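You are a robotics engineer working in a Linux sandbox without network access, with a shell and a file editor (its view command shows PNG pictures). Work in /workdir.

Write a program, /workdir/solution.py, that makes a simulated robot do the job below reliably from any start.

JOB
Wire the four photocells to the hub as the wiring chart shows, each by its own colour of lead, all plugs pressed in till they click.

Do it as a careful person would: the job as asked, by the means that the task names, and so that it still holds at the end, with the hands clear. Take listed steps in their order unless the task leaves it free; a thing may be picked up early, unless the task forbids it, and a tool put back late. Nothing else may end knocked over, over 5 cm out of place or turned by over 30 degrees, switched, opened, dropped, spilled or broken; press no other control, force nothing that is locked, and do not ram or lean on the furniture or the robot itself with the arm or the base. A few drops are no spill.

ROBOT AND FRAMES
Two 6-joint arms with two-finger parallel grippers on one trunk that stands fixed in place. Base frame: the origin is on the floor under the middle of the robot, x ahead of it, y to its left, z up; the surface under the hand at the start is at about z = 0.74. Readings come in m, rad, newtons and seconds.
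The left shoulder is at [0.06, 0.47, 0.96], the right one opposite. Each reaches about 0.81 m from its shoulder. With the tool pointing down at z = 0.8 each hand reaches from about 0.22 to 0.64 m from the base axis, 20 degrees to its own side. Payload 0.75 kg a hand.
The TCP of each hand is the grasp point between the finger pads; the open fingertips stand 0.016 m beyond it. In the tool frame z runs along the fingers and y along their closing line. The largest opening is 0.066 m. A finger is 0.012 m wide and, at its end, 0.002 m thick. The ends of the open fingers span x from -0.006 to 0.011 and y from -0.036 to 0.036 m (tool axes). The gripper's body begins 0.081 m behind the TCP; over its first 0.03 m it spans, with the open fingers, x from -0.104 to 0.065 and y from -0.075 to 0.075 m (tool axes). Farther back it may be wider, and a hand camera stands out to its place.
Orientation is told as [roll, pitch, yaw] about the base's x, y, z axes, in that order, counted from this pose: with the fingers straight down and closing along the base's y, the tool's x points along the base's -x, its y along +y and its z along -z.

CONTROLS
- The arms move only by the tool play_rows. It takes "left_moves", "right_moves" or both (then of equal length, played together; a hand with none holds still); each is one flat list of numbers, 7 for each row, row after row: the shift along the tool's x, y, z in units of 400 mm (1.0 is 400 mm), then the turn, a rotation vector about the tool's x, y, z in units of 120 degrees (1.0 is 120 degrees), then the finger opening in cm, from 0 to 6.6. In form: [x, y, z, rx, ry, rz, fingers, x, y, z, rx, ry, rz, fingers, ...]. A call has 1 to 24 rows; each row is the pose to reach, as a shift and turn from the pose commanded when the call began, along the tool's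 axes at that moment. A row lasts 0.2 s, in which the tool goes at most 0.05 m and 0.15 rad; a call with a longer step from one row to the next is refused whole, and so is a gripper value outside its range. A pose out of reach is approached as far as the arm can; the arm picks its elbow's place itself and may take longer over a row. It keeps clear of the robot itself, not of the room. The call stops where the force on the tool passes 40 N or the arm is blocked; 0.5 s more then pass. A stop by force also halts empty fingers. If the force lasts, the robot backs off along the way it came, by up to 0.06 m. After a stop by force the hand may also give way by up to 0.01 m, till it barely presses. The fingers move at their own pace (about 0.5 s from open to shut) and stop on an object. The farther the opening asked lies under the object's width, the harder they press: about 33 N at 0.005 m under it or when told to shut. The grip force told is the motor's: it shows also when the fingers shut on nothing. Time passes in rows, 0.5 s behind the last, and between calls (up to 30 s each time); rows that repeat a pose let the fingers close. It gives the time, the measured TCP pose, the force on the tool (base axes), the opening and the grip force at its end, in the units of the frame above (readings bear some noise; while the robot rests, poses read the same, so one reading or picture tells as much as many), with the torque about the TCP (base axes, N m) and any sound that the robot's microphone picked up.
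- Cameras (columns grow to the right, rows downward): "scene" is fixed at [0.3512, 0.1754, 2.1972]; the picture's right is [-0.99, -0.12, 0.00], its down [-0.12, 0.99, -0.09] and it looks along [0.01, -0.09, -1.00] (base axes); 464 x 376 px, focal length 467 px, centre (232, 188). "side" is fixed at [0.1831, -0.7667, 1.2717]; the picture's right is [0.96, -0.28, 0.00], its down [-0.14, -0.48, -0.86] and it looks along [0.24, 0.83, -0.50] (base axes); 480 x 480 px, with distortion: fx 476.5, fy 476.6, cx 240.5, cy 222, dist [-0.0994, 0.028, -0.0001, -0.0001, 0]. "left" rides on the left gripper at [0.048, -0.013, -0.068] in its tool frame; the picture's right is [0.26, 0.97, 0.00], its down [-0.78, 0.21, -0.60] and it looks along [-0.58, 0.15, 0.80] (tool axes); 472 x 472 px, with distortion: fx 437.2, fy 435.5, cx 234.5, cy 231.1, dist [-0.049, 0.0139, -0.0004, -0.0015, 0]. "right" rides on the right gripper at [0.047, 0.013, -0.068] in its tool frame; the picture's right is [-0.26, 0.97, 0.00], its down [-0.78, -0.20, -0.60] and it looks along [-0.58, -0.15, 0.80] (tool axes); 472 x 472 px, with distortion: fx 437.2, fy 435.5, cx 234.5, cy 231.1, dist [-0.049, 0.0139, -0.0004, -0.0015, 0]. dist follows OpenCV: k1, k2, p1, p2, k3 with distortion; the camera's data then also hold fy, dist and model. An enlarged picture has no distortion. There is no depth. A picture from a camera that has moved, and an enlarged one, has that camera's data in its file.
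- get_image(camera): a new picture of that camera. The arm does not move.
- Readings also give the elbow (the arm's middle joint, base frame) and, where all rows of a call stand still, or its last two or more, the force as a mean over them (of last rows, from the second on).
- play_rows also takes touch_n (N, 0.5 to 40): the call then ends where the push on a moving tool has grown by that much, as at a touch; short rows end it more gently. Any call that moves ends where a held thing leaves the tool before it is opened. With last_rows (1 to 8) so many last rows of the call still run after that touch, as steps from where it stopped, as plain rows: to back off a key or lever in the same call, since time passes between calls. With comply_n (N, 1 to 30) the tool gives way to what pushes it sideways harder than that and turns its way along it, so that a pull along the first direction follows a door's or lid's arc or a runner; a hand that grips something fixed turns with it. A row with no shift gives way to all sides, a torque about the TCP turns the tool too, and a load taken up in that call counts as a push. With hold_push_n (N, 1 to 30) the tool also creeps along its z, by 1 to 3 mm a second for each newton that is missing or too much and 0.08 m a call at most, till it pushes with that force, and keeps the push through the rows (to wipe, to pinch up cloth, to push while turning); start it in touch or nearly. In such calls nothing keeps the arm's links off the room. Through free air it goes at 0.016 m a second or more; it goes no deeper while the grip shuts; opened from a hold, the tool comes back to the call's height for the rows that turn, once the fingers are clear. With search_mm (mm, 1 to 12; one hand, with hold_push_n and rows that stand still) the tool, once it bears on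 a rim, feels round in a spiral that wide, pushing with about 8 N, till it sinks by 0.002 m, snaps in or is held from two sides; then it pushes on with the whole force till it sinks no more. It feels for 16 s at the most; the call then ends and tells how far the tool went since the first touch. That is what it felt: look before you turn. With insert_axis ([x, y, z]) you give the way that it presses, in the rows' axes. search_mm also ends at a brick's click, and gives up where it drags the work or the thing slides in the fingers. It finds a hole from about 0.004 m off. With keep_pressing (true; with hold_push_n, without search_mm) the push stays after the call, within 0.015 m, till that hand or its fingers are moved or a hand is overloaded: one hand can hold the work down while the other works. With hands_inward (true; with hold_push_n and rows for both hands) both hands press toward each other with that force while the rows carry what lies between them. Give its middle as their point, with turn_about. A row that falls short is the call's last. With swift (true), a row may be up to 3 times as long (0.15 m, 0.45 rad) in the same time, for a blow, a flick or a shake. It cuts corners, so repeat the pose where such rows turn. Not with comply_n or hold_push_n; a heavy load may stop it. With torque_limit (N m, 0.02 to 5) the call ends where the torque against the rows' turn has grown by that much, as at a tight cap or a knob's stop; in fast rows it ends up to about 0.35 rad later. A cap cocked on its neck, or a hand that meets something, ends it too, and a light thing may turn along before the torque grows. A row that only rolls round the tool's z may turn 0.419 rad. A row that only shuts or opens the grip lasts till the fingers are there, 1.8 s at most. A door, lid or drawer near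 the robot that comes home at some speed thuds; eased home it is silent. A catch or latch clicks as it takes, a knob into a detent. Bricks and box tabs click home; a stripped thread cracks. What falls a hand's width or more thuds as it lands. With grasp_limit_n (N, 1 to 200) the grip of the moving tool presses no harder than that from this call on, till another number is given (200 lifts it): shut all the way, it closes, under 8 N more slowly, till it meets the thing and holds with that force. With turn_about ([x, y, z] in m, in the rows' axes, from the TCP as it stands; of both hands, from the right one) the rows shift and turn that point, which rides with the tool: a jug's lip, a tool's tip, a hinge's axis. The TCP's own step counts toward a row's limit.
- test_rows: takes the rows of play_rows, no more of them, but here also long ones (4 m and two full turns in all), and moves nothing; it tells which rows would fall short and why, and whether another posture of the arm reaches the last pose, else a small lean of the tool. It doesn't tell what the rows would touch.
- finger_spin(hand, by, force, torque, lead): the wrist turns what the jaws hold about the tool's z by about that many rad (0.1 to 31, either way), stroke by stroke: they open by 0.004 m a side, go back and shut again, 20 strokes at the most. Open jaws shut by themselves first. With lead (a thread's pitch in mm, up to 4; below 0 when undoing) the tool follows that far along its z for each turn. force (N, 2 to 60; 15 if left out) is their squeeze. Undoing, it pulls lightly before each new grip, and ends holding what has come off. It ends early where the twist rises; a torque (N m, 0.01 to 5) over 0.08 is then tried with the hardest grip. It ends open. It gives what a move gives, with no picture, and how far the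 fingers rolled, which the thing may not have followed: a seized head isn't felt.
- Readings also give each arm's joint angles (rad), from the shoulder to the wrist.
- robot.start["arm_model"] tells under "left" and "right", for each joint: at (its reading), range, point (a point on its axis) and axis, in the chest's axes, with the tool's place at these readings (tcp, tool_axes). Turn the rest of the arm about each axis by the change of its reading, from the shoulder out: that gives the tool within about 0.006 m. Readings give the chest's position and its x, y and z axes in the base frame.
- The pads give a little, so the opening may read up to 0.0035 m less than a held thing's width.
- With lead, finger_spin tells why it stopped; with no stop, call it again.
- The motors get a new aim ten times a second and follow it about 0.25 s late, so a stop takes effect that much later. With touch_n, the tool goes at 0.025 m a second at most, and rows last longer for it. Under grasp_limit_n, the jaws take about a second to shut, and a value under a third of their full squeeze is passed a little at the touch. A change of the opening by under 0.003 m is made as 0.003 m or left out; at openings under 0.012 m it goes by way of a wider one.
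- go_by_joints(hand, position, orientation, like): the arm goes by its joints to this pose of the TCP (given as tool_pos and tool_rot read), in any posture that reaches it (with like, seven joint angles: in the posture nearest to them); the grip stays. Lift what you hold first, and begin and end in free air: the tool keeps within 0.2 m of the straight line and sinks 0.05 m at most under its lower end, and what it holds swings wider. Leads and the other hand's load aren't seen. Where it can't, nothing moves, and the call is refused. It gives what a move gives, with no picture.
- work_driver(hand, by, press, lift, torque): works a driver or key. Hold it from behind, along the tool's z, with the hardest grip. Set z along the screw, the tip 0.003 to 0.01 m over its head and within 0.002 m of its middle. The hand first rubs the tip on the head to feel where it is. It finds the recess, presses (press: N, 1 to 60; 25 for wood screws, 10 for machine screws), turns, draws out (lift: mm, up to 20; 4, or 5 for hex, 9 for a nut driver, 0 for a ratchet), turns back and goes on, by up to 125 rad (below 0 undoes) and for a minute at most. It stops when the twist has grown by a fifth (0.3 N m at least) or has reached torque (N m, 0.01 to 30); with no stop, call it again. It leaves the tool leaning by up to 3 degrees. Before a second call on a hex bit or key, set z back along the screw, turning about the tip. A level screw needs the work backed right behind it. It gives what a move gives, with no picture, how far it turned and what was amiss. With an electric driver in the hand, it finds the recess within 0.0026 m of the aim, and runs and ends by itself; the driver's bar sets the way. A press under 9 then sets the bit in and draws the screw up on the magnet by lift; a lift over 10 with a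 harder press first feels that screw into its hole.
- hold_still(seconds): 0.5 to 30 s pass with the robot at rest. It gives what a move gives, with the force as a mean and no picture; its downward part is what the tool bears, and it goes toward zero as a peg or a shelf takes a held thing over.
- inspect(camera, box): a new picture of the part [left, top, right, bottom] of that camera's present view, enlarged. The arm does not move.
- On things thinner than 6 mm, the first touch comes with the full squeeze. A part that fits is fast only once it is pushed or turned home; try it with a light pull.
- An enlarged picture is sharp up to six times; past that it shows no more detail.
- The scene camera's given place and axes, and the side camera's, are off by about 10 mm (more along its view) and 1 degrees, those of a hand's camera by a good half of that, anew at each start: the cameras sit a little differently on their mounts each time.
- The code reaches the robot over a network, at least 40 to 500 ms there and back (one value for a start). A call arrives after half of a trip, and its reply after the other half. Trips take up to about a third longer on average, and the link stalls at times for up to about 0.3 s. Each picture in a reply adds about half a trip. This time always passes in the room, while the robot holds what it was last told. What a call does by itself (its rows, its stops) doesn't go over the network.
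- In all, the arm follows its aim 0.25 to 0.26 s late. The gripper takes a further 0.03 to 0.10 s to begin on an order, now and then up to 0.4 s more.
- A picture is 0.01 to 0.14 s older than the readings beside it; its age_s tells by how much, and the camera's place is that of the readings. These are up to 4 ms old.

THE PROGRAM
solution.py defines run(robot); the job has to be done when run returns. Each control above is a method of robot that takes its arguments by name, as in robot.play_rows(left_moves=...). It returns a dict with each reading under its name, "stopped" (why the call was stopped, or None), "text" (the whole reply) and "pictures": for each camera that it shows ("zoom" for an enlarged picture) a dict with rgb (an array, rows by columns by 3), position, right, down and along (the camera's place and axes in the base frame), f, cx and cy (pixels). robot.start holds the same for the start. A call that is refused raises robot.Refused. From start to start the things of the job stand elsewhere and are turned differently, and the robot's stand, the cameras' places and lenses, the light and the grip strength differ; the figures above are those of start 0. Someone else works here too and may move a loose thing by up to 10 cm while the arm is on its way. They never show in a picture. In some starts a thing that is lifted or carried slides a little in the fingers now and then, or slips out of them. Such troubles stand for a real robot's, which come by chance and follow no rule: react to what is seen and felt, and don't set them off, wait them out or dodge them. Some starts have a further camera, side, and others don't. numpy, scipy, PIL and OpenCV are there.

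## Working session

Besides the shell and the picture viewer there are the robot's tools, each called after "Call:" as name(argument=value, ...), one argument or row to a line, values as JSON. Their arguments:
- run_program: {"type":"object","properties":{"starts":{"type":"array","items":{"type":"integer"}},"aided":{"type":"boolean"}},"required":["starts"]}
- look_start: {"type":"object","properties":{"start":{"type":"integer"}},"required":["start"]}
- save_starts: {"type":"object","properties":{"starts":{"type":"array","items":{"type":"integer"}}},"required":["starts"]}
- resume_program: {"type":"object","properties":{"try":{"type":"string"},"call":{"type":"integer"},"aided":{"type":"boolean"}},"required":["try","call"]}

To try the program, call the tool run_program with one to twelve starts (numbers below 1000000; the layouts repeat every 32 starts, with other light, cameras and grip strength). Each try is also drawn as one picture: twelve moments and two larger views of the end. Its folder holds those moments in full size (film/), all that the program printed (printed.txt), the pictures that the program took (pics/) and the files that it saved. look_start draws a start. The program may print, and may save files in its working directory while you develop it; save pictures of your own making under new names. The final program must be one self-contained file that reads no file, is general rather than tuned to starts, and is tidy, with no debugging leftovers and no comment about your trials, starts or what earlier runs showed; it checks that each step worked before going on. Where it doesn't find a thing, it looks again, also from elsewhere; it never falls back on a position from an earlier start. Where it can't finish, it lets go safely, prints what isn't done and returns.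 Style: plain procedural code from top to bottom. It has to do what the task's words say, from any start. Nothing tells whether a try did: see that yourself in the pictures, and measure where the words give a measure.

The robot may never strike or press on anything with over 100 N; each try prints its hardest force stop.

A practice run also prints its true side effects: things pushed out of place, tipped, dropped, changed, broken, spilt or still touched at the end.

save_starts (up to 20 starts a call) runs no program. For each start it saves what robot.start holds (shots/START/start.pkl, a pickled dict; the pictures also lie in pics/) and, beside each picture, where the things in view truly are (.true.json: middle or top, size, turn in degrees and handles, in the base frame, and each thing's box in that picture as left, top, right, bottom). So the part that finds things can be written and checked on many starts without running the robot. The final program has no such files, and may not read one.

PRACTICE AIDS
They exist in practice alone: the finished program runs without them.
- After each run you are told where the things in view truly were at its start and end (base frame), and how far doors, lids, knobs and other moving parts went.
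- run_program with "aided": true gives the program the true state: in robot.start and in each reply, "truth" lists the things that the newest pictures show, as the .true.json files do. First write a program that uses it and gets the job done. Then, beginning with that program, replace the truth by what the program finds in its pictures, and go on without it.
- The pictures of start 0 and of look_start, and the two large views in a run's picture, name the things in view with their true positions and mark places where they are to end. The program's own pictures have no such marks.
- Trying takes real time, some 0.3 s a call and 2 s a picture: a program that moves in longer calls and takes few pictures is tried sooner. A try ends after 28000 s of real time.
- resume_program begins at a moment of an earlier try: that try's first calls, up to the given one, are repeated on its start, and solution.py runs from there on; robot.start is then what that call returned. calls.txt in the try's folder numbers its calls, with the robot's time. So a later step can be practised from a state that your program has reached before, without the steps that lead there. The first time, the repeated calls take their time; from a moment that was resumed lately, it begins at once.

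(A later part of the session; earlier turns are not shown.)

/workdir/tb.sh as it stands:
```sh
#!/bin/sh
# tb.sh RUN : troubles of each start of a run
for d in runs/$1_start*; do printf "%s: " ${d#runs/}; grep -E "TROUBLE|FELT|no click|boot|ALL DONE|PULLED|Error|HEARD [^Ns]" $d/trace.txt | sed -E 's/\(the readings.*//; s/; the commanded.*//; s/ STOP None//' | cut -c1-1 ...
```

```bash
cd /workdir; ./tb.sh 036
```

```text
036_start12: 314 FELT right [0.3442 0.0193 0.9525] [0.3418 0.0221 1.06  ] [-0.3, 0.3, 2.0]|548 FELT right [ 0.3505 -0.1693  0.8763] [ 0.3495 -0.1692  1.06  ] [-1.7, -1.0, 2.1]|553 FELT right [ 0.3501 -0.1527  0.8458] [ 0.3561 -0.0647  0.9009] [3.8, 2.3, -5.3]|558 FELT right [ 0.348  -0.1558  0.8824] [ 0.3501 -0.1527  1.06  ] [-0.4, -0.3, 2.7]|563 FELT right [ 0.3463 -0.183   0.829 ] [ 0.3453 -0.2425  0.806 ] [1.4, -0.2, 3.0]|1014 no click [ 0.1378 -0.0672 -7.5571]|1138 ALL DONE|
036_start16: 598 FELT right [0.4431 0.0999 0.8787] [0.4441 0.0993 1.06  ] [1.7, 5.0, 1.0]|601 FELT right [0.4236 0.0875 0.8314] [0.381  0.067  0.8084] [2.8, 5.5, -0.4]|611 FELT right [0.4186 0.0877 1.0355] [0.4236 0.0875 1.06  ] [3.6, 8.4, 3.0]|623 FELT right [0.5025 0.0423 0.9017] [0.5048 0.0428 1.06  ] [-0.1, -0.5, 1.6]|623 TROUBLE a cord holds the right hand back|628 FELT right [0.4921 0.043  0.9185] [0.5023 0.0418 1.06  ] [-0.8, 0.1, 1.1]|633 FELT right [0.4885 0.0828 0.8699] [0.4826 0.1397 0.8944] [5.5, 10.1, -4.7]|636 FELT right [0.4864 0.077  0.8979] [0.4885 0.0828 1.06  ] [-2.7, -2.8, -0.3]|642 FELT right [0.5174 0.0285 0.873 ] [ 0.5682 -0.0187  0.8944] [-3.7, -5.1, 1.2]|644 FELT right [0.5075 0.0356 0.8937] [0.5174 0.0285 1.06  ] [-0.8, -0.1, 0.8]|649 FELT right [0.4982 0.037  0.9063] [0.5075 0.0355 1.06  ] [-2.0, 0.2, 0.3]|654 FELT right [0.4943 0.084  0.867 ] [0.4864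 0.1311 0.8859] [3.9, 6.6, -2.9]|656 FELT right [0.4932 0.0784 0.8874] [0.4943 0.084  1.06  ] [-0.1, 0.1, 0.5]|662 FELT right [0.5197 0.0288 0.8651] [ 0.5752 -0.0255  0.8859] [-5.3, -6.4, 0.9]|665 FELT right [0.51   0.0363 0.8843] [0.5197 0.0288 1.06  ] [-0.7, -0.2, 0.4]|669 FELT right [0.4993 0.0401 0.9021] [0.5099 0.0364 1.06  ] [-1.0, 0.2, -0.1]|674 FELT right [0.4971 0.1028 0.8666] [0.4855 0.1335 0.8818] [6.6, 8.7, -4.2]|677 FELT right [0.4958 0.098  0.8852] [0.4971 0.1028 1.06  ] [0.2, 0.4, 0.9]|682 FELT right [0.5196 0.0454 0.8625] [ 0.5777 -0.0211  0.8818] [-3.4, -3.8, 0.8]|686 FELT right [0.5069 0.0547 0.8847] [0.5196 0.0454 1.06  ] [0.0, 0.1, 1.9]|855 ALL DONE|
036_start17: 560 FELT left [0.3857 0.1621 0.8783] [0.387  0.1579 1.06  ] [0.0, 0.5, 2.5]|566 FELT left [0.3615 0.1684 0.8271] [0.3151 0.1813 0.8037] [0.8, -1.4, 2.0]|791 FELT left [0.3887 0.0394 0.8818] [0.389 0.04  1.06 ] [-1.3, 0.9, 1.9]|1018 FELT left [0.3894 0.085  0.8666] [0.3884 0.0787 1.06  ] [0.2, 1.5, 1.4]|1048 ALL DONE|
036_start18: 904 ALL DONE|
036_start19: 306 TROUBLE the left hand misses the hanging green lead|363 TROUBLE the green plug hangs out of reach|426 TROUBLE the green plug hangs out of reach|527 FELT right [ 0.2379 -0.0594  1.0338] [ 0.2372 -0.0615  1.06  ] [1.7, 4.7, 2.9]|532 FELT right [ 0.2228 -0.0542  1.0159] [ 0.1875 -0.0415  1.0379] [2.0, 4.0, 1.6]|538 FELT right [ 0.224  -0.0524  1.0949] [ 0.2228 -0.0542  1.0959] [2.9, 4.2, 1.9]|538 TROUBLE a cord holds the right hand back|604 TROUBLE the green lead is no longer where it was|685 TROUBLE the green lead is no longer where it was|862 TROUBLE the blue plug does not show between the fingers|896 TROUBLE the blue plug does not show between the fingers|930 TROUBLE the blue plug does not show between the fingers|955 FELT left [ 0.3847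 -0.1342  0.8157] [ 0.3844 -0.1384  1.06  ] [2.0, -4.9, 0.6]|964 FELT left [ 0.3793 -0.1328  0.9628] [ 0.3847 -0.1342  1.06  ] [4.4, -8.3, 3.4]|969 FELT left [ 0.3941 -0.1467  0.9459] [ 0.4642 -0.1975  1.0028] [-2.8, 3.3, -2.5]|972 FELT left [ 0.3943 -0.1452  0.9682] [ 0.3941 -0.1467  1.06  ] [-3.4, 8.1, -1.0]|983 FELT left [ 0.3258 -0.0831  0.9528] [ 0.3244 -0.0841  1.06  ] [2.6, -5.5, 3.4]|989 FELT left [ 0.3485 -0.082   0.9093] [ 0.4689 -0.0843  0.9796] [-2.4, 2.9, -2.0]|993 FELT left [ 0.3482 -0.0804  0.9458] [ 0.3485 -0.082   1.06  ] [5.5, -9.5, 3.1]|999 FELT left [ 0.3457 -0.1225  0.9311] [ 0.3538 -0.2227  0.9796] [0.2, -1.0, -0.3]|1004 FELT left [ 0.3454 -0.1201  0.9631] [ 0.3457 -0.1225  1.06  ] [1.2, -5.6, 1.5]|1096 HEARD pop|1122 FELT left [0.3997 0.0367 1.2683] [0.3998 0.0343 1.28  ] [3.8, -3.3, 4.5]|1319 FELT left [ 0.2964 -0.0053  0.8597] [ 0.301  -0.0078  1.06  ] [0.0, -0.8, 3.4]|1333 FELT left [ 0.2779 -0.106   0.9278] [ 0.2781 -0.1097  1.06  ] [-1.1, 1.1, 1.6]|1333 TROUBLE a cord holds the left hand back|1341 FELT left [ 0.2786 -0.1026  0.9503] [ 0.2777 -0.1054  1.06  ] [0.7, 0.0, -0.8]|1348 FELT left [ 0.2729 -0.154   0.9043] [ 0.2536 -0.2176  0.9245] [5.7, -7.9, -4.5]|1352 FELT left [ 0.2754 -0.1491  0.9318] [ 0.2729 -0.154   1.06  ] [-0.4, 1.3, 1.0]|1357 FELT left [ 0.2803 -0.1235  0.8869] [ 0.2888 -0.0414  0.827 ] [3.4, -3.7, -0.3]|1363 FELT left [ 0.2817 -0.1196  0.9322] [ 0.2803 -0.1235  1.06  ] [-0.1, 2.0, 0.3]|1369 FELT left [ 0.3156 -0.1443  0.889 ] [ 0.3553 -0.1679  0.9013] [6.3, -8.4, -3.4]|1373 FELT left [ 0.3111 -0.1391  0.9066] [ 0.3156 -0.1443  1.06  ] [-1.1, 1.9, 0.0]|1382 FELT left [ 0.2132 -0.1244  0.8912] [ 0.1788 -0.1326  0.9013] [-1.9, 6.2, 1.7]|1386 FELT left [ 0.2308 -0.1166  0.9135] [ 0.2132 -0.1244  1.06  ] [1.5, 2.2, 0.3]|1393 FELT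 left [ 0.241  -0.108   0.9227] [ 0.2306 -0.1163  1.06  ] [0.7, 2.8, 0.4]|1400 FELT left [ 0.2462 -0.1511  0.8884] [ 0.2224 -0.2136  0.925 ] [3.2, -6.4, -4.7]|1404 FELT left [ 0.2632 -0.1405  0.916 ] [ 0.2462 -0.1511  1.06  ] [1.7, 1.3, 0.5]|1412 FELT left [ 0.2452 -0.0457  0.8331] [ 0.2474 -0.0357  0.8275] [-0.7, -1.2, 0.7]|1637 FELT left [0.2947 0.0314 0.8774] [0.2989 0.0298 1.06  ] [0.7, 0.4, 0.8]|1643 FELT left [ 0.2878 -0.0045  0.8515] [ 0.2809 -0.0731  0.9048] [3.3, -3.9, -2.9]|1649 FELT left [0.2876 0.0003 0.9363] [ 0.2878 -0.0045  1.06  ] [-0.8, 0.9, 1.5]|1657 FELT left [0.2948 0.0462 0.8322] [0.3022 0.1053 0.8073] [0.2, -0.8, 1.7]|1919 FELT left [0.2409 0.0561 1.0428] [0.2395 0.0582 1.06  ] [1.8, -4.3, 4.2]|1925 FELT left [0.2251 0.0518 1.022 ] [0.1923 0.0355 1.0458] [1.2, -3.0, 2.3]|1988 HEARD pop|2016 FELT left [0.4016 0.1188 1.2778] [0.4007 0.117  1.28  ] [1.7, -3.0, 3.3]|2081 TROUBLE the right hand misses the hanging green lead|2153 TROUBLE the right hand misses the hanging green lead|2225 TROUBLE the right hand misses the hanging green lead|2448 TROUBLE stopped in row 4 (right hand): the force on the tool passed its limit at 40 N |2469 HEARD thud|
036_start21: 800 FELT left [ 0.3874 -0.0666  0.8789] [ 0.3899 -0.0699  1.06  ] [-1.0, 2.1, 1.8]|806 FELT left [ 0.4274 -0.0918  0.8553] [ 0.4841 -0.1142  0.9032] [1.6, -1.7, -2.1]|809 FELT left [ 0.4172 -0.0897  0.8635] [ 0.4274 -0.0918  1.06  ] [-1.0, 1.4, -1.2]|814 FELT left [ 0.3582 -0.0494  0.8284] [ 0.3207 -0.0293  0.8093] [-1.5, 4.8, 0.9]|826 FELT left [ 0.3527 -0.0503  1.0649] [ 0.3582 -0.0494  1.06  ] [-2.4, 5.7, -2.7]|836 FELT left [ 0.4108 -0.0256  0.8552] [ 0.4633 -0.002   0.8804] [-2.2, 5.4, 0.5]|842 FELT left [ 0.4076 -0.0274  0.948 ] [ 0.4108 -0.0256  1.06  ] [0.9, 0.3, 0.2]|850 FELT left [ 0.4004 -0.1067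  0.8634] [ 0.3803 -0.1617  0.8804] [4.1, -10.9, -2.4]|853 FELT left [ 0.4015 -0.0999  0.8931] [ 0.4004 -0.1067  1.06  ] [-1.0, 1.7, 2.1]|853 TROUBLE a cord holds the left hand back|858 FELT left [ 0.3999 -0.0955  0.9055] [ 0.4017 -0.1002  1.06  ] [-1.3, 5.0, 1.6]|864 FELT left [ 0.3647 -0.0628  0.8378] [ 0.33   -0.0631  0.8152] [2.5, -5.2, 1.3]|868 FELT left [ 0.362  -0.0584  0.8712] [ 0.3647 -0.0628  1.06  ] [2.4, -5.3, 1.5]|872 FELT left [ 0.3787 -0.0491  0.8347] [ 0.4679 -0.0177  0.8862] [-4.0, 9.5, -1.0]|877 FELT left [ 0.3788 -0.0487  0.9193] [ 0.3787 -0.0491  1.06  ] [1.4, -2.4, 1.7]|882 FELT left [ 0.3807 -0.0417  0.9406] [ 0.3789 -0.0485  1.06  ] [3.0, -3.0, -0.1]|886 FELT left [ 0.3948 -0.04    0.9235] [ 0.495  -0.0239  0.9911] [-4.9, 10.4, -2.3]|888 FELT left [ 0.3951 -0.0385  0.9416] [ 0.3948 -0.04    1.06  ] [5.3, -10.5, 0.9]|898 FELT left [ 0.3115 -0.0284  0.965 ] [ 0.3119 -0.0264  1.06  ] [4.0, -10.6, 2.0]|919 ALL DONE|
036_start22: 619 FELT right [ 0.3706 -0.2406  1.2611] [ 0.3697 -0.2393  1.28  ] [3.8, 0.8, 4.4]|1045 ALL DONE|
036_start23: 463 FELT right [ 0.353  -0.1772  0.8793] [ 0.3523 -0.1737  1.06  ] [-1.2, -0.7, 2.7]|468 FELT right [ 0.3538 -0.1594  0.8502] [ 0.3681 -0.072   0.9078] [3.2, 1.2, -4.9]|688 FELT right [ 0.3451 -0.0557  0.8922] [ 0.3484 -0.0559  1.06  ] [0.6, -0.5, 3.3]|894 ALL DONE|
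036_start24: 410 FELT left [0.4476 0.0012 0.8851] [ 0.4507 -0.0039  1.06  ] [-3.3, 1.8, 1.4]|415 FELT left [ 0.4461 -0.0334  0.8553] [ 0.4455 -0.106   0.9137] [1.5, -1.7, -1.1]|418 FELT left [ 0.443  -0.0246  0.8602] [ 0.4461 -0.0334  1.06  ] [-0.2, 0.6, -1.1]|422 FELT left [ 0.4404 -0.0043  0.8521] [0.4431 0.0738 0.8216] [2.1, -2.9, -0.1]|426 FELT left [0.4397 0.0017 0.8848] [ 0.4404 -0.0043  1.06  ] [-1.0, -0.5, 0.3]|493 FELT right [ 0.3637 -0.1341  1.2787] [ 0.363  -0.1305  1.28  ] [2.3, 1.4, 3.0]|571 no click [-0.0682  0.4219 -7.6396]|635 TROUBLE the right hand does not get to its place|640 FELT right [ 0.5476 -0.0427  0.89  ] [ 0.5519 -0.0376  1.06  ] [-0.3, -0.2, 1.1]|645 FELT right [ 0.5734 -0.0381  0.8856] [ 0.6633 -0.0212  0.9457] [-0.4, -0.1, -2.4]|648 FELT right [ 0.569  -0.0415  0.9209] [ 0.5734 -0.0381  1.06  ] [-3.2, -3.2, -1.6]|663 FELT right [ 0.5275 -0.0391  0.8795] [ 0.5266 -0.0396  1.06  ] [1.4, 3.0, 3.1]|668 FELT right [ 0.5347 -0.008   0.867 ] [0.5768 0.0527 0.9264] [-5.1, -5.0, 1.0]|670 FELT right [ 0.5313 -0.0127  0.8655] [ 0.5347 -0.008   1.06  ] [-4.6, -6.1, 1.1]|674 FELT right [ 0.541  -0.0311  0.8792] [ 0.6136 -0.1235  0.9264] [-3.1, -3.0, 1.1]|676 FELT right [ 0.5393 -0.0332  0.8857] [ 0.541  -0.0311  1.06  ] [-1.3, -1.8, -1.1]|676 TROUBLE a cord holds the right hand back|680 FELT right [ 0.5376 -0.0348  0.892 ] [ 0.5394 -0.0331  1.06  ] [4.6, 6.0, -0.9]|692 FELT right [ 0.4533 -0.0468  0.9835] [ 0.466  -0.0303  1.06  ] [7.0, 9.5, 3.6]|723 FELT left [0.3972 0.1009 1.2444] [0.3975 0.099  1.28  ] [3.4, -1.3, 3.3]|881 FELT left [ 0.557  -0.0257  1.0304] [ 0.5583 -0.0267  1.06  ] [4.8, -7.0, 2.7]|885 FELT left [ 0.534  -0.0186  0.986 ] [0.489  0.0043 0.9585] [4.1, -5.2, 2.4]|889 FELT left [ 0.5325 -0.0193  1.039 ] [ 0.534  -0.0186  1.066 ] [5.3, -5.0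, 2.7]|893 FELT left [ 0.5489 -0.0067  1.0016] [0.6257 0.0446 1.0286] [-6.1, 6.7, -2.2]|895 FELT left [ 0.5492 -0.0097  1.0357] [ 0.5489 -0.0067  1.0816] [5.3, -5.4, 3.2]|895 TROUBLE a cord holds the left hand back|990 TROUBLE stopped in row 6 (left hand): the force on the tool passed its limit at 40 N |994 FELT left [ 0.5568 -0.0261  0.8564] [ 0.5614 -0.0287  0.95  ] [1.0, -0.8, 0.6]|998 FELT left [ 0.5448 -0.0202  0.8312] [0.4906 0.0067 0.7875] [-1.2, -1.9, -3.7]|1008 TROUBLE the left hand has lost the lead|1084 TROUBLE stopped in row 4 (left hand): the force on the tool passed its limit at 40 N |1096 FELT left [ 0.5498 -0.0225  0.9822] [ 0.5445 -0.0269  1.06  ] [2.4, -2.0, 2.6]|1100 FELT left [ 0.5252 -0.0154  0.9318] [0.4819 0.0076 0.9112] [4.0, -5.9, 1.7]|1106 FELT left [ 0.5238 -0.0169  1.0382] [ 0.5252 -0.0154  1.06  ] [7.8, -10.8, 2.9]|1111 FELT left [ 0.5413 -0.0028  0.96  ] [0.6183 0.0485 0.9813] [-5.5, 6.2, -1.7]|1264 no click [-0.1034  0.9818 -7.0486]|1348 FELT left [0.4518 0.033  0.8756] [0.4507 0.0309 1.06  ] [-2.6, 0.6, 1.6]|1352 FELT left [0.4663 0.0251 0.8394] [0.542  0.0008 0.871 ] [6.7, -4.5, -0.1]|1359 FELT left [0.4617 0.0274 0.9582] [0.4663 0.0251 1.06  ] [-1.3, 0.5, -1.1]|1365 FELT left [0.4372 0.0237 0.8408] [ 0.3622 -0.0079  0.871 ] [-3.1, 1.9, 0.1]|1368 FELT left [0.4385 0.0279 0.8501] [0.4372 0.0237 1.06  ] [-2.7, 3.0, 4.2]|1368 TROUBLE a cord holds the left hand back|1377 FELT left [0.436  0.03   0.9464] [0.4382 0.0277 1.06  ] [0.2, 0.5, 0.8]|1387 FELT left [ 0.4349 -0.0667  0.9598] [ 0.4326 -0.0693  1.06  ] [-1.4, 3.0, -0.1]|1394 FELT left [0.43   0.0385 0.9038] [0.4315 0.1027 0.8722] [-5.7, 2.9, 2.6]|1398 FELT left [0.4359 0.0449 0.9364] [0.43   0.0385 1.06  ] [3.6, -1.1, -0.4]|1408 FELT left [ 0.5145 -0.0088  0.9467] [ 0.5125 -0.0132  1.06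  ] [1.8, -0.4, -0.7]|1415 FELT left [0.3843 0.0034 0.9339] [ 0.3351 -0.0023  0.9423] [-5.2, 4.5, 0.1]|1418 FELT left [0.3908 0.0079 0.9395] [0.3843 0.0034 1.06  ] [-0.6, 0.4, -0.5]|1424 FELT left [0.3826 0.0684 0.9388] [0.3866 0.0697 1.06  ] [1.5, -4.8, -4.8]|1433 FELT left [ 0.3824 -0.0277  0.9518] [ 0.372  -0.0347  1.06  ] [0.4, 1.5, -0.2]|1439 FELT left [0.3798 0.0648 0.887 ] [0.3822 0.1403 0.8491] [-1.8, 0.8, 1.4]|1443 FELT left [0.379  0.0642 0.9195] [0.3798 0.0648 1.06  ] [-0.8, -1.8, -0.5]|1454 FELT left [0.4651 0.0267 0.9795] [0.4618 0.0213 1.06  ] [-0.3, 0.3, 0.6]|1462 FELT left [0.3533 0.0414 0.9132] [0.2817 0.0393 0.9192] [-3.4, 2.6, 0.2]|1464 FELT left [0.3615 0.044  0.9235] [0.3533 0.0414 1.06  ] [2.6, -2.3, -2.1]|1467 FELT left [0.3637 0.0479 0.9256] [0.3615 0.044  1.06  ] [3.7, -4.8, -3.4]|1476 FELT left [ 0.377  -0.0446  0.9446] [ 0.3681 -0.051   1.06  ] [1.3, 2.0, 0.2]|1483 FELT left [0.3658 0.0467 0.8674] [0.3636 0.1193 0.8319] [-1.6, 1.5, 1.1]|1487 FELT left [0.3672 0.0467 0.9122] [0.3658 0.0467 1.06  ] [1.1, -1.3, 0.4]|1498 FELT left [0.454  0.0099 0.967 ] [0.4467 0.0019 1.06  ] [1.3, 1.3, 2.5]|1506 FELT left [0.3431 0.0204 0.8972] [0.2661 0.0154 0.9021] [-2.6, 3.7, 1.5]|1509 FELT left [0.3553 0.0251 0.9146] [0.3431 0.0204 1.06  ] [3.0, -1.7, -1.0]|1513 TROUBLE stopped in row 6 (left hand): the force on the tool passed its limit at 48 N |1517 FELT left [0.3553 0.0964 0.9235] [0.3522 0.0985 1.06  ] [6.3, -8.4, -5.5]|1521 FELT left [0.3492 0.0774 0.8952] [ 0.3307 -0.0106  0.9309] [3.4, -1.5, -3.3]|1523 FELT left [0.3584 0.085  0.9259] [0.3492 0.0774 1.06  ] [2.7, -0.9, -0.3]|1527 FELT left [0.354  0.1065 0.8752] [0.3505 0.1681 0.8389] [2.6, -1.5, 3.4]|1530 FELT left [0.3563 0.107  0.9099] [0.354  0.1065 1.06  ] [-1.1, -1.0, 1.2]|1541 FELT left [0.4353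 0.0565 0.9742] [0.4282 0.0485 1.06  ] [1.5, 0.7, 0.1]|1548 FELT left [0.3426 0.0651 0.904 ] [0.2489 0.0682 0.909 ] [-3.7, 2.1, 1.1]|1551 FELT left [0.3514 0.0668 0.9214] [0.3426 0.0651 1.06  ] [2.8, -1.8, -0.9]|1556 HEARD pop STOP stopped in row 3 (left hand): the force on the tool changed by as much as was asked|1556 FELT left [0.3539 0.0728 0.9634] [0.3515 0.0668 1.06  ] [0.7, -0.9, 3.7]|1574 HEARD thud|1576 PULLED port 5|1632 HEARD pop|1654 FELT left [0.4015 0.1938 1.2719] [0.4012 0.1922 1.28  ] [4.8, -0.6, 4.0]|1876 HEARD pop|1897 FELT left [ 0.401  -0.0364  1.2146] [ 0.4008 -0.0384  1.28  ] [6.1, -4.7, 3.5]|1990 TROUBLE the red plug hangs out of reach|2047 TROUBLE the red plug hangs out of reach|2104 TROUBLE the red plug hangs out of reach|
036_start4: 804 FELT left [ 0.4109 -0.1291  1.0486] [ 0.4101 -0.1298  1.06  ] [2.8, -2.8, 1.6]|809 FELT left [ 0.3903 -0.118   1.0033] [ 0.3535 -0.0833  0.9766] [2.3, -7.1, 1.5]|812 FELT left [ 0.3902 -0.1173  1.0326] [ 0.3903 -0.118   1.0833] [2.2, -5.1, 2.7]|816 FELT left [ 0.4077 -0.1109  1.0197] [ 0.4948 -0.0801  1.0495] [-4.7, 10.5, -2.2]|927 ALL DONE|
```

```bash
cd /workdir && cat at.py; S=330 python at.py 5 036_start12:314:314:felt 036_start12:548:548:felt 036_start16:598:598:felt 036_start17:560:560:felt 036_start17:791:791:felt 036_start17:1018:1018:felt 036_start19:1319:1319:felt 036_start19:1637:1637:felt 036_start21:800:800:felt 036_start23:463:463:felt 036_start23:688:688:felt 036_start24:410:410:felt 036_start24:881:881:felt 036_start24:1348:1348:felt 036_start4:804:804:felt
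```

```text
# at.py COLS RUN:t0:t1[:cam/tag substring] ... -> tmp/a.png of pictures taken in those time spans
import sys
exec(open('dev.py').read())
ims=[]
for a in sys.argv[2:]:
    run,t0,t1,*sel=a.split(':'); L=logs(run)
    for i,e in enumerate(L):
        if float(t0)<=round(e['t'])<=float(t1) and (not sel or sel[0] in e['cam']+'/'+e['tag']):
            s=float(os.environ.get('S',0.6)); im=cv2.resize(np.clip(e['pic']['rgb']*float(os.environ.get('G',1.2)),0,255).astype('u1'),(int(472*s),int(472*s)),interpolation=cv2.INTER_AREA)
            cv2.putText(im,f"{run[9:]} #{i} {e['tag']} t{e['t']:.0f}",(4,im.shape[0]-6),0,.42,(255,0,255),1);ims.append(im)
mont(ims[:24],int(sys.argv[1]),'tmp/a.png')Traceback (most recent call last):
  File "/workdir/at.py", line 9, in <module>
    s=float(os.environ.get('S',0.6)); im=cv2.resize(np.clip(e['pic']['rgb']*float(os.environ.get('G',1.2)),0,255).astype('u1'),(int(472*s),int(472*s)),interpolation=cv2.INTER_AREA)
                                         ~~~~~~~~~~^^^^^^^^^^^^^^^^^^^^^^^^^^^^^^^^^^^^^^^^^^^^^^^^^^^^^^^^^^^^^^^^^^^^^^^^^^^^^^^^^^^^^^^^^^^^^^^^^^^^^^^^^^^^^^^^^^^^^^^^^^^^^^^^^
cv2.error: OpenCV(4.12.0) /io/opencv/modules/core/src/alloc.cpp:73: error: (-4:Insufficient memory) Failed to allocate 72783532800 bytes in function 'OutOfMemoryError'
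```

```bash
cd /workdir && S=0.7 python at.py 5 036_start12:314:314:felt 036_start12:548:548:felt 036_start16:598:598:felt 036_start17:560:560:felt 036_start17:791:791:felt 036_start17:1018:1018:felt 036_start19:1319:1319:felt 036_start19:1637:1637:felt 036_start21:800:800:felt 036_start23:463:463:felt 036_start23:688:688:felt 036_start24:410:410:felt 036_start24:881:881:felt 036_start24:1348:1348:felt 036_start4:804:804:felt
```

```text
(no output)
```

View /workdir/tmp/a.png

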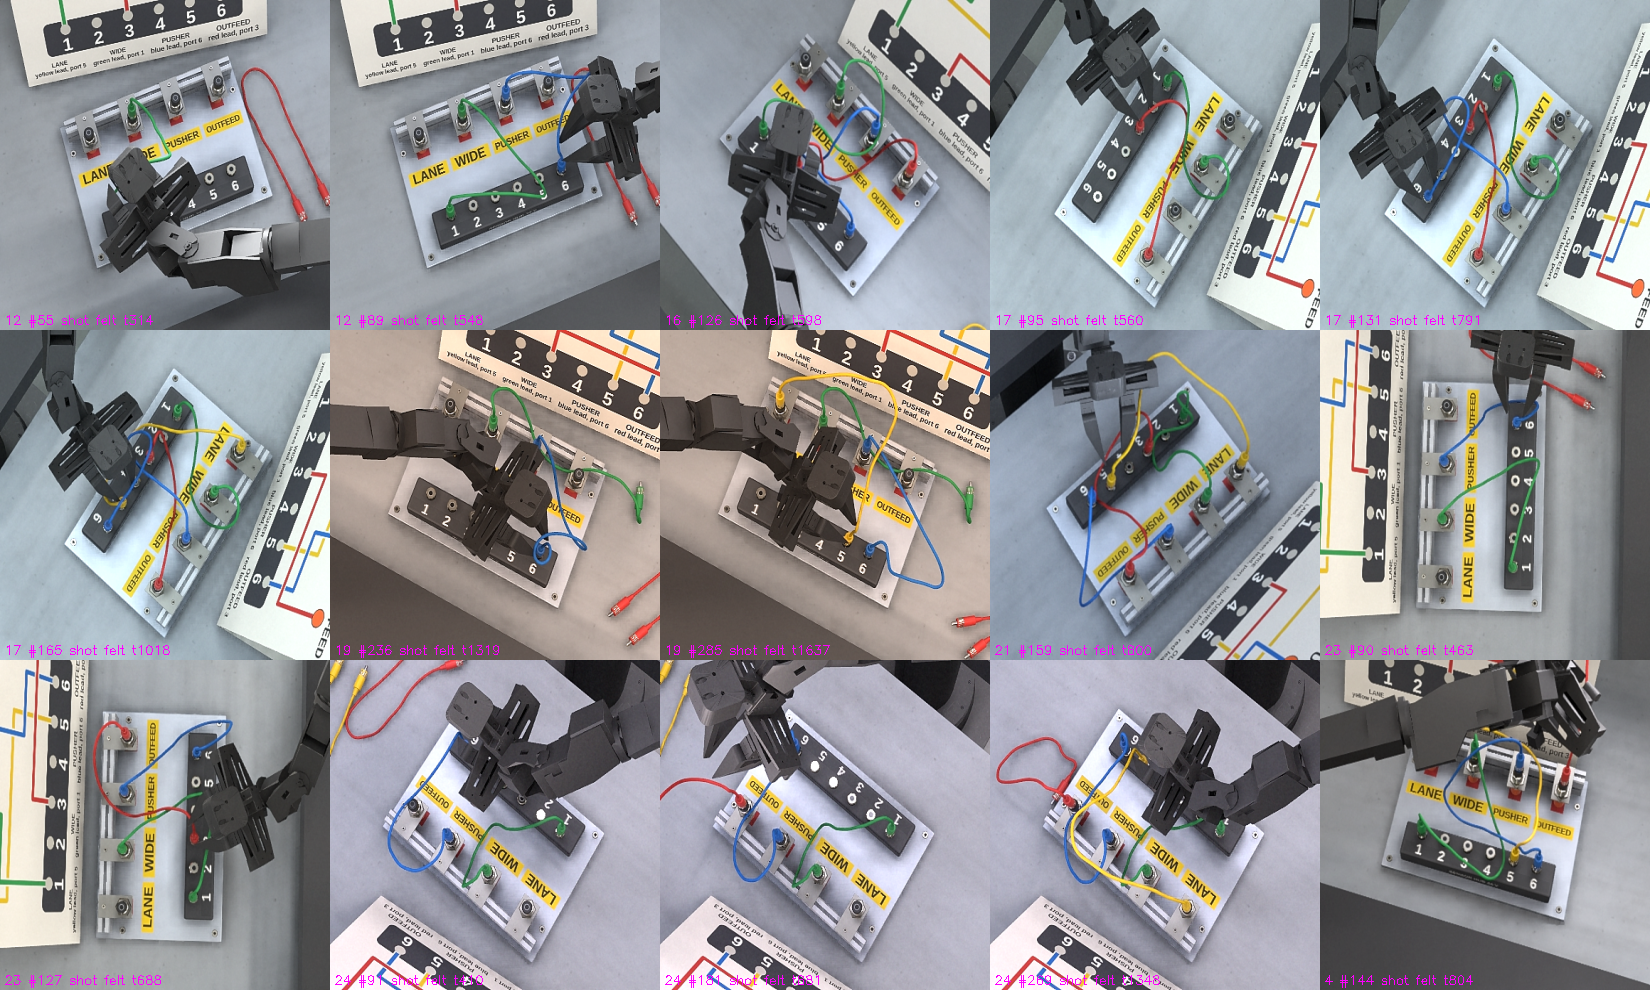

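```bash
cd /workdir; grep -vE "  press|tip error|FELT|HEARD None STOP stopped in row [0-9]+ \((left|right) hand\): the force on the tool changed" runs/036_start19/trace.txt | awk '$1<=940' | cut -c1-170
```

```text
10 rig scene [0.3063 0.0861 0.7437] 0.804
81 scene [ 0.0088  0.005  -0.0142] 0.912
102 rig [0.2998 0.0819 0.7482] -0.0 rms 0.62 sightings 12
102 left [ 0.92  0.11  0.21 -2.72 -0.61 -0.44] [ 0.049  -0.0168 -0.0711]
102 right [-0.41  0.06  0.13  1.23 -0.2   1.17] [ 0.0505  0.0161 -0.0726]
102 STEP green ['left', 'right'] {'left': None, 'right': None} ['WIDE', 'port 1']
102 pick left plug [0.2153 0.2475 0.7463] [-1.  0.  0.] 1.629
128 pick left plug [0.2134 0.2484 0.7463] [-1.  0.  0.] 1.701
135 pick error [-0.0002 -0.0006  0.0014] [-4.0, 3.1, 3.4]
136 pick error [ 0.0003 -0.0009  0.0004] [-2.8, 3.0, 11.1]
138 grip left plug 11.6 32.9
142 grip left plug 11.6 33.3
142 STEP green ['left', 'right'] {'left': 'plug', 'right': None} ['WIDE', 'port 1']
160 grip left plug 11.6 32.5
160 hanging [0.3362 0.0017 0.992 ] [ 0.5479 -0.3205 -0.7727] 0.8532254 0.979
162 grip left plug 11.6 33.1
162 hanging [0.3394 0.0186 0.9916] [ 0.5491 -0.2672 -0.7919] 0.8212348 0.939
164 grip left plug 11.6 33.2
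164 hanging [0.3377 0.0178 0.9917] [ 0.5691 -0.2483 -0.7839] 0.8356576 0.99
170 grip left plug 11.6 33.1
170 hanging [0.3362 0.0176 0.9919] [ 0.595  -0.223  -0.7722] 0.85407037 0.975
172 grip left plug 11.6 33.3
172 hanging [0.3362 0.0176 0.9919] [ 0.5898 -0.2239 -0.7758] 0.8682082 0.977
176 grip left plug 11.6 33.4
176 hanging [0.3351 0.0174 0.9918] [ 0.614  -0.2097 -0.7609] 0.8474001 0.974
178 grip left plug 11.6 33.1
178 hanging [0.3353 0.0175 0.9919] [ 0.6087 -0.2167 -0.7633] 0.844509 0.973
178 drop plug [-0.0374  0.0084  0.3588]
184 gap 0.214
191 gap 0.209
194 grip right neck 2.0 33.0
194 STEP green ['left', 'right'] {'left': 'plug', 'right': 'neck'} ['WIDE', 'port 1']
206 held [ 5.1558  0.0266 13.2134] [0.8682 0.0071 0.4961] tip moved [-0.3049  0.2034  0.7878] 0.913
206 hold 0.006 0.735
206 plug in left WIDE -15.0 0.735
218 grip left plug 11.6 32.8
218 held [ 5.4779  0.0313 12.7599] [0.8646 0.009  0.5024] tip moved [ 0.2321  0.0518 -0.2979] 0.89
238 HEARD snap STOP None
240 CLICK WIDE [0. 0.] 0
252 STEP green ['left', 'right'] {'left': None, 'right': 'neck'} ['port 1']
262 grip right neck 2.3 32.9
262 hanging [ 0.3565 -0.0136  0.9977] [ 0.8994  0.0287 -0.4361] 0.8314493 0.992
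265 grip right neck 2.3 33.2
265 hanging [ 0.3555 -0.0117  0.9971] [ 0.8919  0.0259 -0.4515] 0.8292811 0.995
265 offer -95.0 [  4.  63. -10.] -0.245
272 grip right neck 2.3 33.4
272 hanging [ 0.3237 -0.0331  0.9963] [ 0.5958 -0.1865 -0.7811] 0.8101237 0.929
274 grip right neck 2.3 33.4
274 hanging [ 0.3238 -0.0251  0.9969] [ 0.5778 -0.2548 -0.7754] 0.8318111 0.931
277 grip right neck 2.3 32.7
277 hanging [ 0.3243 -0.0211  0.997 ] [ 0.5958 -0.1723 -0.7845] 0.8153608 0.926
277 offer -95.0 [ 18.  34. -22.] -0.144
283 grip right neck 2.3 33.1
283 hanging [ 0.2959 -0.0078  0.9992] [-0.0794 -0.2331 -0.9692] 0.90689063 0.995
285 grip right neck 2.3 33.1
285 hanging [ 0.2957 -0.0075  0.9989] [-0.0802 -0.2493 -0.9651] 0.88610095 0.994
285 offer -95.0 [  6.  -4. -34.] 0.26
289 grip right neck 2.3 33.7
289 hanging [ 0.2942 -0.0109  0.9992] [-0.0808 -0.2727 -0.9587] 0.8956717 0.99
292 grip right neck 2.3 32.9
292 hanging [ 0.2941 -0.0106  0.9992] [-0.0832 -0.2708 -0.959 ] 0.9099251 0.984
295 grip right neck 2.3 32.6
295 hanging [ 0.2934 -0.0119  0.9991] [-0.0793 -0.2863 -0.9549] 0.90570337 0.981
298 grip right neck 2.3 33.1
298 hanging [ 0.2935 -0.0119  0.9995] [-0.079  -0.2827 -0.956 ] 0.89836645 0.982
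298 drop neck [0.0269 0.0084 0.0335]
302 gap 0.003
306 TROUBLE the left hand misses the hanging green lead
308 grip left None 45.9 0.1
308 grip right neck 2.0 32.8
316 STEP green ['left', 'right'] {'left': None, 'right': 'neck'} ['port 1']
331 grip right neck 2.3 33.6
331 hanging [0.3392 0.003  0.9823] [ 0.6184  0.2436 -0.7472] 0.8562372 0.993
333 grip right neck 2.3 33.0
333 hanging [0.3382 0.0008 0.9827] [ 0.6112  0.1425 -0.7786] 0.8457502 1.0
333 offer -95.0 [ -5.  39. -11.] -0.092
339 grip right neck 2.3 32.7
339 hanging [ 0.3225 -0.0115  0.9839] [ 0.4954 -0.0715 -0.8657] 0.8938111 0.928
341 grip right neck 2.3 32.7
341 hanging [ 0.3231 -0.0115  0.9846] [ 0.4975 -0.1083 -0.8607] 0.88855845 0.977
341 offer -95.0 [  9.  29. -11.] -0.006
347 grip right neck 2.3 33.0
347 hanging [ 0.3105 -0.0101  0.9898] [ 0.328  -0.1748 -0.9284] 0.8687787 0.996
350 grip right neck 2.3 33.4
350 hanging [ 0.3102 -0.0107  0.9891] [ 0.3305 -0.1926 -0.924 ] 0.89158535 0.991
350 offer -95.0 [ 13.  18. -11.] 0.255
354 grip right neck 2.3 32.5
354 hanging [ 0.3098 -0.0127  0.9885] [ 0.3304 -0.2325 -0.9147] 0.87571543 0.959
357 grip right neck 2.3 32.5
357 hanging [ 0.3095 -0.0128  0.988 ] [ 0.3281 -0.2185 -0.919 ] 0.88939905 0.972
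361 grip right neck 2.3 32.8
361 hanging [ 0.3111 -0.015   0.9878] [ 0.3716 -0.2822 -0.8845] 0.90486085 0.852
363 grip right neck 2.3 32.9
363 hanging [ 0.312  -0.0157  0.988 ] [ 0.39   -0.304  -0.8692] 0.8885255 0.943
363 drop neck [0.0072 0.0154 0.0407]
363 TROUBLE the green plug hangs out of reach
366 grip left None 45.9 0.0
366 grip right neck 2.3 32.8
378 STEP green ['left', 'right'] {'left': None, 'right': 'neck'} ['port 1']
391 grip right neck 2.3 33.0
391 hanging [ 0.3399 -0.0018  0.9809] [ 0.5958  0.2529 -0.7623] 0.8497936 0.992
394 grip right neck 2.3 32.9
394 hanging [0.3391 0.0004 0.9814] [ 0.6037  0.2087 -0.7694] 0.8620375 0.976
394 offer -95.0 [ -9.  39. -11.] 0.178
399 grip right neck 2.3 33.0
399 hanging [ 0.3239 -0.0035  0.9829] [ 0.493   0.2124 -0.8437] 0.80358154 0.896
402 grip right neck 2.3 33.6
402 hanging [ 0.323  -0.0137  0.9835] [ 0.4773 -0.1216 -0.8703] 0.81623566 0.906
404 grip right neck 2.3 33.1
404 hanging [ 0.3234 -0.0172  0.9837] [ 0.4747 -0.1436 -0.8684] 0.8465526 0.909
404 offer -95.0 [ 14.  26. -22.] 0.103
410 grip right neck 2.3 33.0
410 hanging [ 0.3094 -0.0118  0.9852] [ 0.2851 -0.2858 -0.9149] 0.86425424 0.931
413 grip right neck 2.3 33.1
413 hanging [ 0.3093 -0.0096  0.9855] [ 0.2889 -0.2673 -0.9193] 0.85298544 0.951
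413 offer -95.0 [ 20.  12. -34.] 0.277
418 grip right neck 2.3 33.2
418 hanging [ 0.3076 -0.0133  0.9852] [ 0.2766 -0.2726 -0.9215] 0.9020905 0.959
420 grip right neck 2.3 33.1
420 hanging [ 0.3074 -0.0124  0.9853] [ 0.2797 -0.2658 -0.9225] 0.8985024 0.96
424 grip right neck 2.3 33.0
424 hanging [ 0.3069 -0.0121  0.9855] [ 0.2823 -0.2907 -0.9142] 0.8887969 0.923
426 grip right neck 2.3 32.9
426 hanging [ 0.3069 -0.012   0.9854] [ 0.2837 -0.2706 -0.9199] 0.8651319 0.878
426 drop neck [0.0124 0.0107 0.0425]
426 TROUBLE the green plug hangs out of reach
429 grip left None 45.9 0.0
429 grip right neck 2.3 32.6
471 STEP green ['left', 'right'] {'left': None, 'right': None} ['port 1']
538 TROUBLE a cord holds the right hand back
541 grip left None 66.0 0.1
541 grip right None 66.0 0.1
548 STEP green ['left', 'right'] {'left': None, 'right': None} ['port 1']
593 pick right plug [ 0.4466 -0.1374  0.7463] [0.9848 0.1736 0.    ] 1.273
604 TROUBLE the green lead is no longer where it was
607 grip left None 66.0 0.0
607 grip right None 66.0 0.1
628 STEP green ['left', 'right'] {'left': None, 'right': None} ['port 1']
674 pick right plug [ 0.446  -0.1373  0.7463] [0.9848 0.1736 0.    ] 1.274
685 TROUBLE the green lead is no longer where it was
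688 grip left None 66.0 0.0
688 grip right None 66.0 0.0
711 STEP blue ['left', 'right'] {'left': None, 'right': None} ['PUSHER', 'port 6']
711 pick left neck [0.278  0.5411 0.7425] [-0.9826 -0.1856 -0.    ] 2.0
730 pick left neck [0.2742 0.5404 0.7425] [-0.9794 -0.2018 -0.    ] 2.0
737 pick error [-0.0002 -0.001   0.0001] [0.1, 1.3, 3.1]
738 pick error [-0.0006 -0.0012 -0.001 ] [-5.8, -3.6, 11.6]
739 grip left neck 2.3 33.1
744 grip left neck 2.3 32.3
744 STEP blue ['left', 'right'] {'left': 'neck', 'right': None} ['PUSHER', 'port 6']
761 grip left neck 2.3 33.2
761 hanging [0.2743 0.0291 0.9555] [-0.0431  0.1331 -0.9902] 0.56681556 1.0
763 grip left neck 2.3 31.9
763 hanging [ 0.2873 -0.0056  0.953 ] [-0.0069  0.034  -0.9994] 1.0 0.977
766 grip left neck 2.3 33.5
766 hanging [ 0.2928 -0.0117  0.9529] [ 0.0024  0.0089 -1.    ] 1.0 1.0
768 grip left neck 2.3 33.4
768 hanging [ 0.2951 -0.0128  0.9518] [ 0.019   0.0106 -0.9998] 1.0 1.0
772 grip left neck 2.3 33.3
772 hanging [ 0.2935 -0.0141  0.9524] [ 0.0253  0.0173 -0.9995] 1.0 1.0
775 grip left neck 2.3 33.4
775 hanging [ 0.295  -0.0135  0.9522] [ 0.023   0.0108 -0.9997] 1.0 1.0
778 grip left neck 2.3 33.0
778 hanging [ 0.2942 -0.014   0.9524] [ 0.0383  0.0246 -0.999 ] 1.0 1.0
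781 grip left neck 2.3 32.9
781 hanging [ 0.2942 -0.0142  0.9523] [ 0.0412  0.022  -0.9989] 1.0 1.0
781 drop neck [0.0036 0.0394 0.3845]
785 gap 0.216
787 grip right plug 11.6 33.1
787 STEP blue ['left', 'right'] {'left': 'neck', 'right': 'plug'} ['PUSHER', 'port 6']
787 held [ 6.6876 -0.0835 12.6835] [ 0.7853 -0.0066  0.619 ] tip moved [-0.1921 -0.249   1.8606] 0.944
787 hold 0.008 0.776
787 plug in right PUSHER 20.0 0.776
794 grip right plug 11.6 33.4
794 held [ 6.7656 -0.0188 12.5711] [ 0.7879 -0.0028  0.6159] tip moved [ 0.1409  0.1591 -0.1918] 0.863
817 HEARD snap STOP None
819 CLICK PUSHER [0. 0.] 0
831 STEP blue ['right', 'left'] {'left': 'neck', 'right': None} ['port 6']
843 grip left neck 2.3 33.2
843 hanging [ 0.3259 -0.0114  0.9802] [ 0.0744 -0.0004 -0.9972] 1.0 1.0
845 grip left neck 2.3 32.9
845 hanging [ 0.3258 -0.0111  0.9794] [ 0.0742  0.0024 -0.9972] 1.0 1.0
845 offer 95.0 [0. 0. 0.] 1
849 grip left neck 2.3 33.2
849 hanging [ 0.3251 -0.0128  0.9788] [ 0.0745  0.0045 -0.9972] 1.0 1.0
852 grip left neck 2.3 32.5
852 hanging [ 0.3249 -0.0125  0.9783] [ 0.075   0.0087 -0.9971] 1.0 1.0
855 grip left neck 2.3 33.3
855 hanging [ 0.3243 -0.0126  0.9775] [ 0.0744  0.0159 -0.9971] 0.99725 1.0
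858 grip left neck 2.3 33.3
858 hanging [ 0.3242 -0.0124  0.9773] [ 0.0752  0.0192 -0.997 ] 1.0 1.0
858 drop neck [-0.0032  0.0108  0.0548]
860 gap 0.026
862 grip right plug 11.6 33.1
862 STEP blue ['right', 'left'] {'left': 'neck', 'right': 'plug'} ['port 6']
862 held [ 5.8089 -0.6104 14.6693] [ 0.796  -0.0393  0.604 ] tip moved [-0.4223 -1.5937  2.3841] 0.343
862 TROUBLE the blue plug does not show between the fingers
865 grip left neck 2.3 33.3
865 grip right cord 11.6 32.8
865 STEP blue ['right', 'left'] {'left': 'neck', 'right': 'cord'} ['port 6']
868 STEP blue ['right', 'left'] {'left': 'neck', 'right': None} ['port 6']
875 grip left neck 2.3 33.1
875 hanging [ 0.3254 -0.0112  0.9784] [ 0.0775  0.005  -0.997 ] 1.0 1.0
878 grip left neck 2.3 33.0
878 hanging [ 0.3252 -0.0118  0.9776] [ 0.0793  0.0062 -0.9968] 1.0 1.0
878 offer 95.0 [0. 0. 0.] 1
882 grip left neck 2.3 32.7
882 hanging [ 0.3244 -0.013   0.977 ] [ 0.0778  0.01   -0.9969] 0.9897535 1.0
884 grip left neck 2.3 32.8
884 hanging [ 0.3243 -0.0128  0.9765] [ 0.0779  0.0098 -0.9969] 1.0 1.0
888 grip left neck 2.3 33.2
888 hanging [ 0.3237 -0.0128  0.9759] [ 0.0776  0.0174 -0.9968] 0.9985485 1.0
890 grip left neck 2.3 33.1
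890 hanging [ 0.3238 -0.0124  0.9755] [ 0.0768  0.0188 -0.9969] 0.9985391 1.0
890 drop neck [-0.0035  0.0107  0.0549]
894 gap 0.026
896 grip right plug 11.6 33.5
896 STEP blue ['right', 'left'] {'left': 'neck', 'right': 'plug'} ['port 6']
896 held [ 7.042  -0.3181 15.3488] [ 0.807  -0.0117  0.5905] tip moved [ 0.4034 -0.6108  2.1198] 0.38
896 TROUBLE the blue plug does not show between the fingers
899 grip left neck 2.3 32.8
899 grip right cord 11.6 32.5
899 STEP blue ['right', 'left'] {'left': 'neck', 'right': 'cord'} ['port 6']
902 STEP blue ['right', 'left'] {'left': 'neck', 'right': None} ['port 6']
910 grip left neck 2.3 33.1
910 hanging [ 0.3253 -0.0113  0.9797] [ 0.0793  0.0006 -0.9969] 1.0 1.0
912 grip left neck 2.3 33.1
912 hanging [ 0.325  -0.0116  0.979 ] [ 0.0757  0.0063 -0.9971] 1.0 1.0
912 offer 95.0 [0. 0. 0.] 1
916 grip left neck 2.3 32.6
916 hanging [ 0.3256 -0.0122  0.9784] [ 0.0824  0.0131 -0.9965] 1.0 1.0
919 grip left neck 2.3 33.0
919 hanging [ 0.3252 -0.0122  0.9778] [ 0.0818  0.0088 -0.9966] 0.9967755 1.0
922 grip left neck 2.3 33.2
922 hanging [ 0.3245 -0.0118  0.9769] [ 0.0797  0.0158 -0.9967] 0.99739593 1.0
925 grip left neck 2.3 33.2
925 hanging [ 0.3244 -0.0118  0.9765] [ 0.0799  0.0213 -0.9966] 1.0 1.0
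925 drop neck [-0.0034  0.0105  0.0548]
928 gap 0.026
930 grip right plug 11.6 33.2
930 STEP blue ['right', 'left'] {'left': 'neck', 'right': 'plug'} ['port 6']
930 held [ 6.6688 -0.6773 14.1675] [ 0.7971 -0.0324  0.603 ] tip moved [-0.1496 -1.4879  1.9995] 0.376
930 TROUBLE the blue plug does not show between the fingers
933 grip left neck 2.3 33.1
933 grip right cord 11.6 32.8
```

```bash
cd /workdir && S=0.7 python at.py 5 036_start19:128:138 036_start19:178:192 036_start19:262:262 036_start19:272:272 036_start19:283:283 036_start19:298:306 036_start19:363:363 036_start19:604:604 036_start19:858:862 036_start19:896:896
```

```text
(no output)
```

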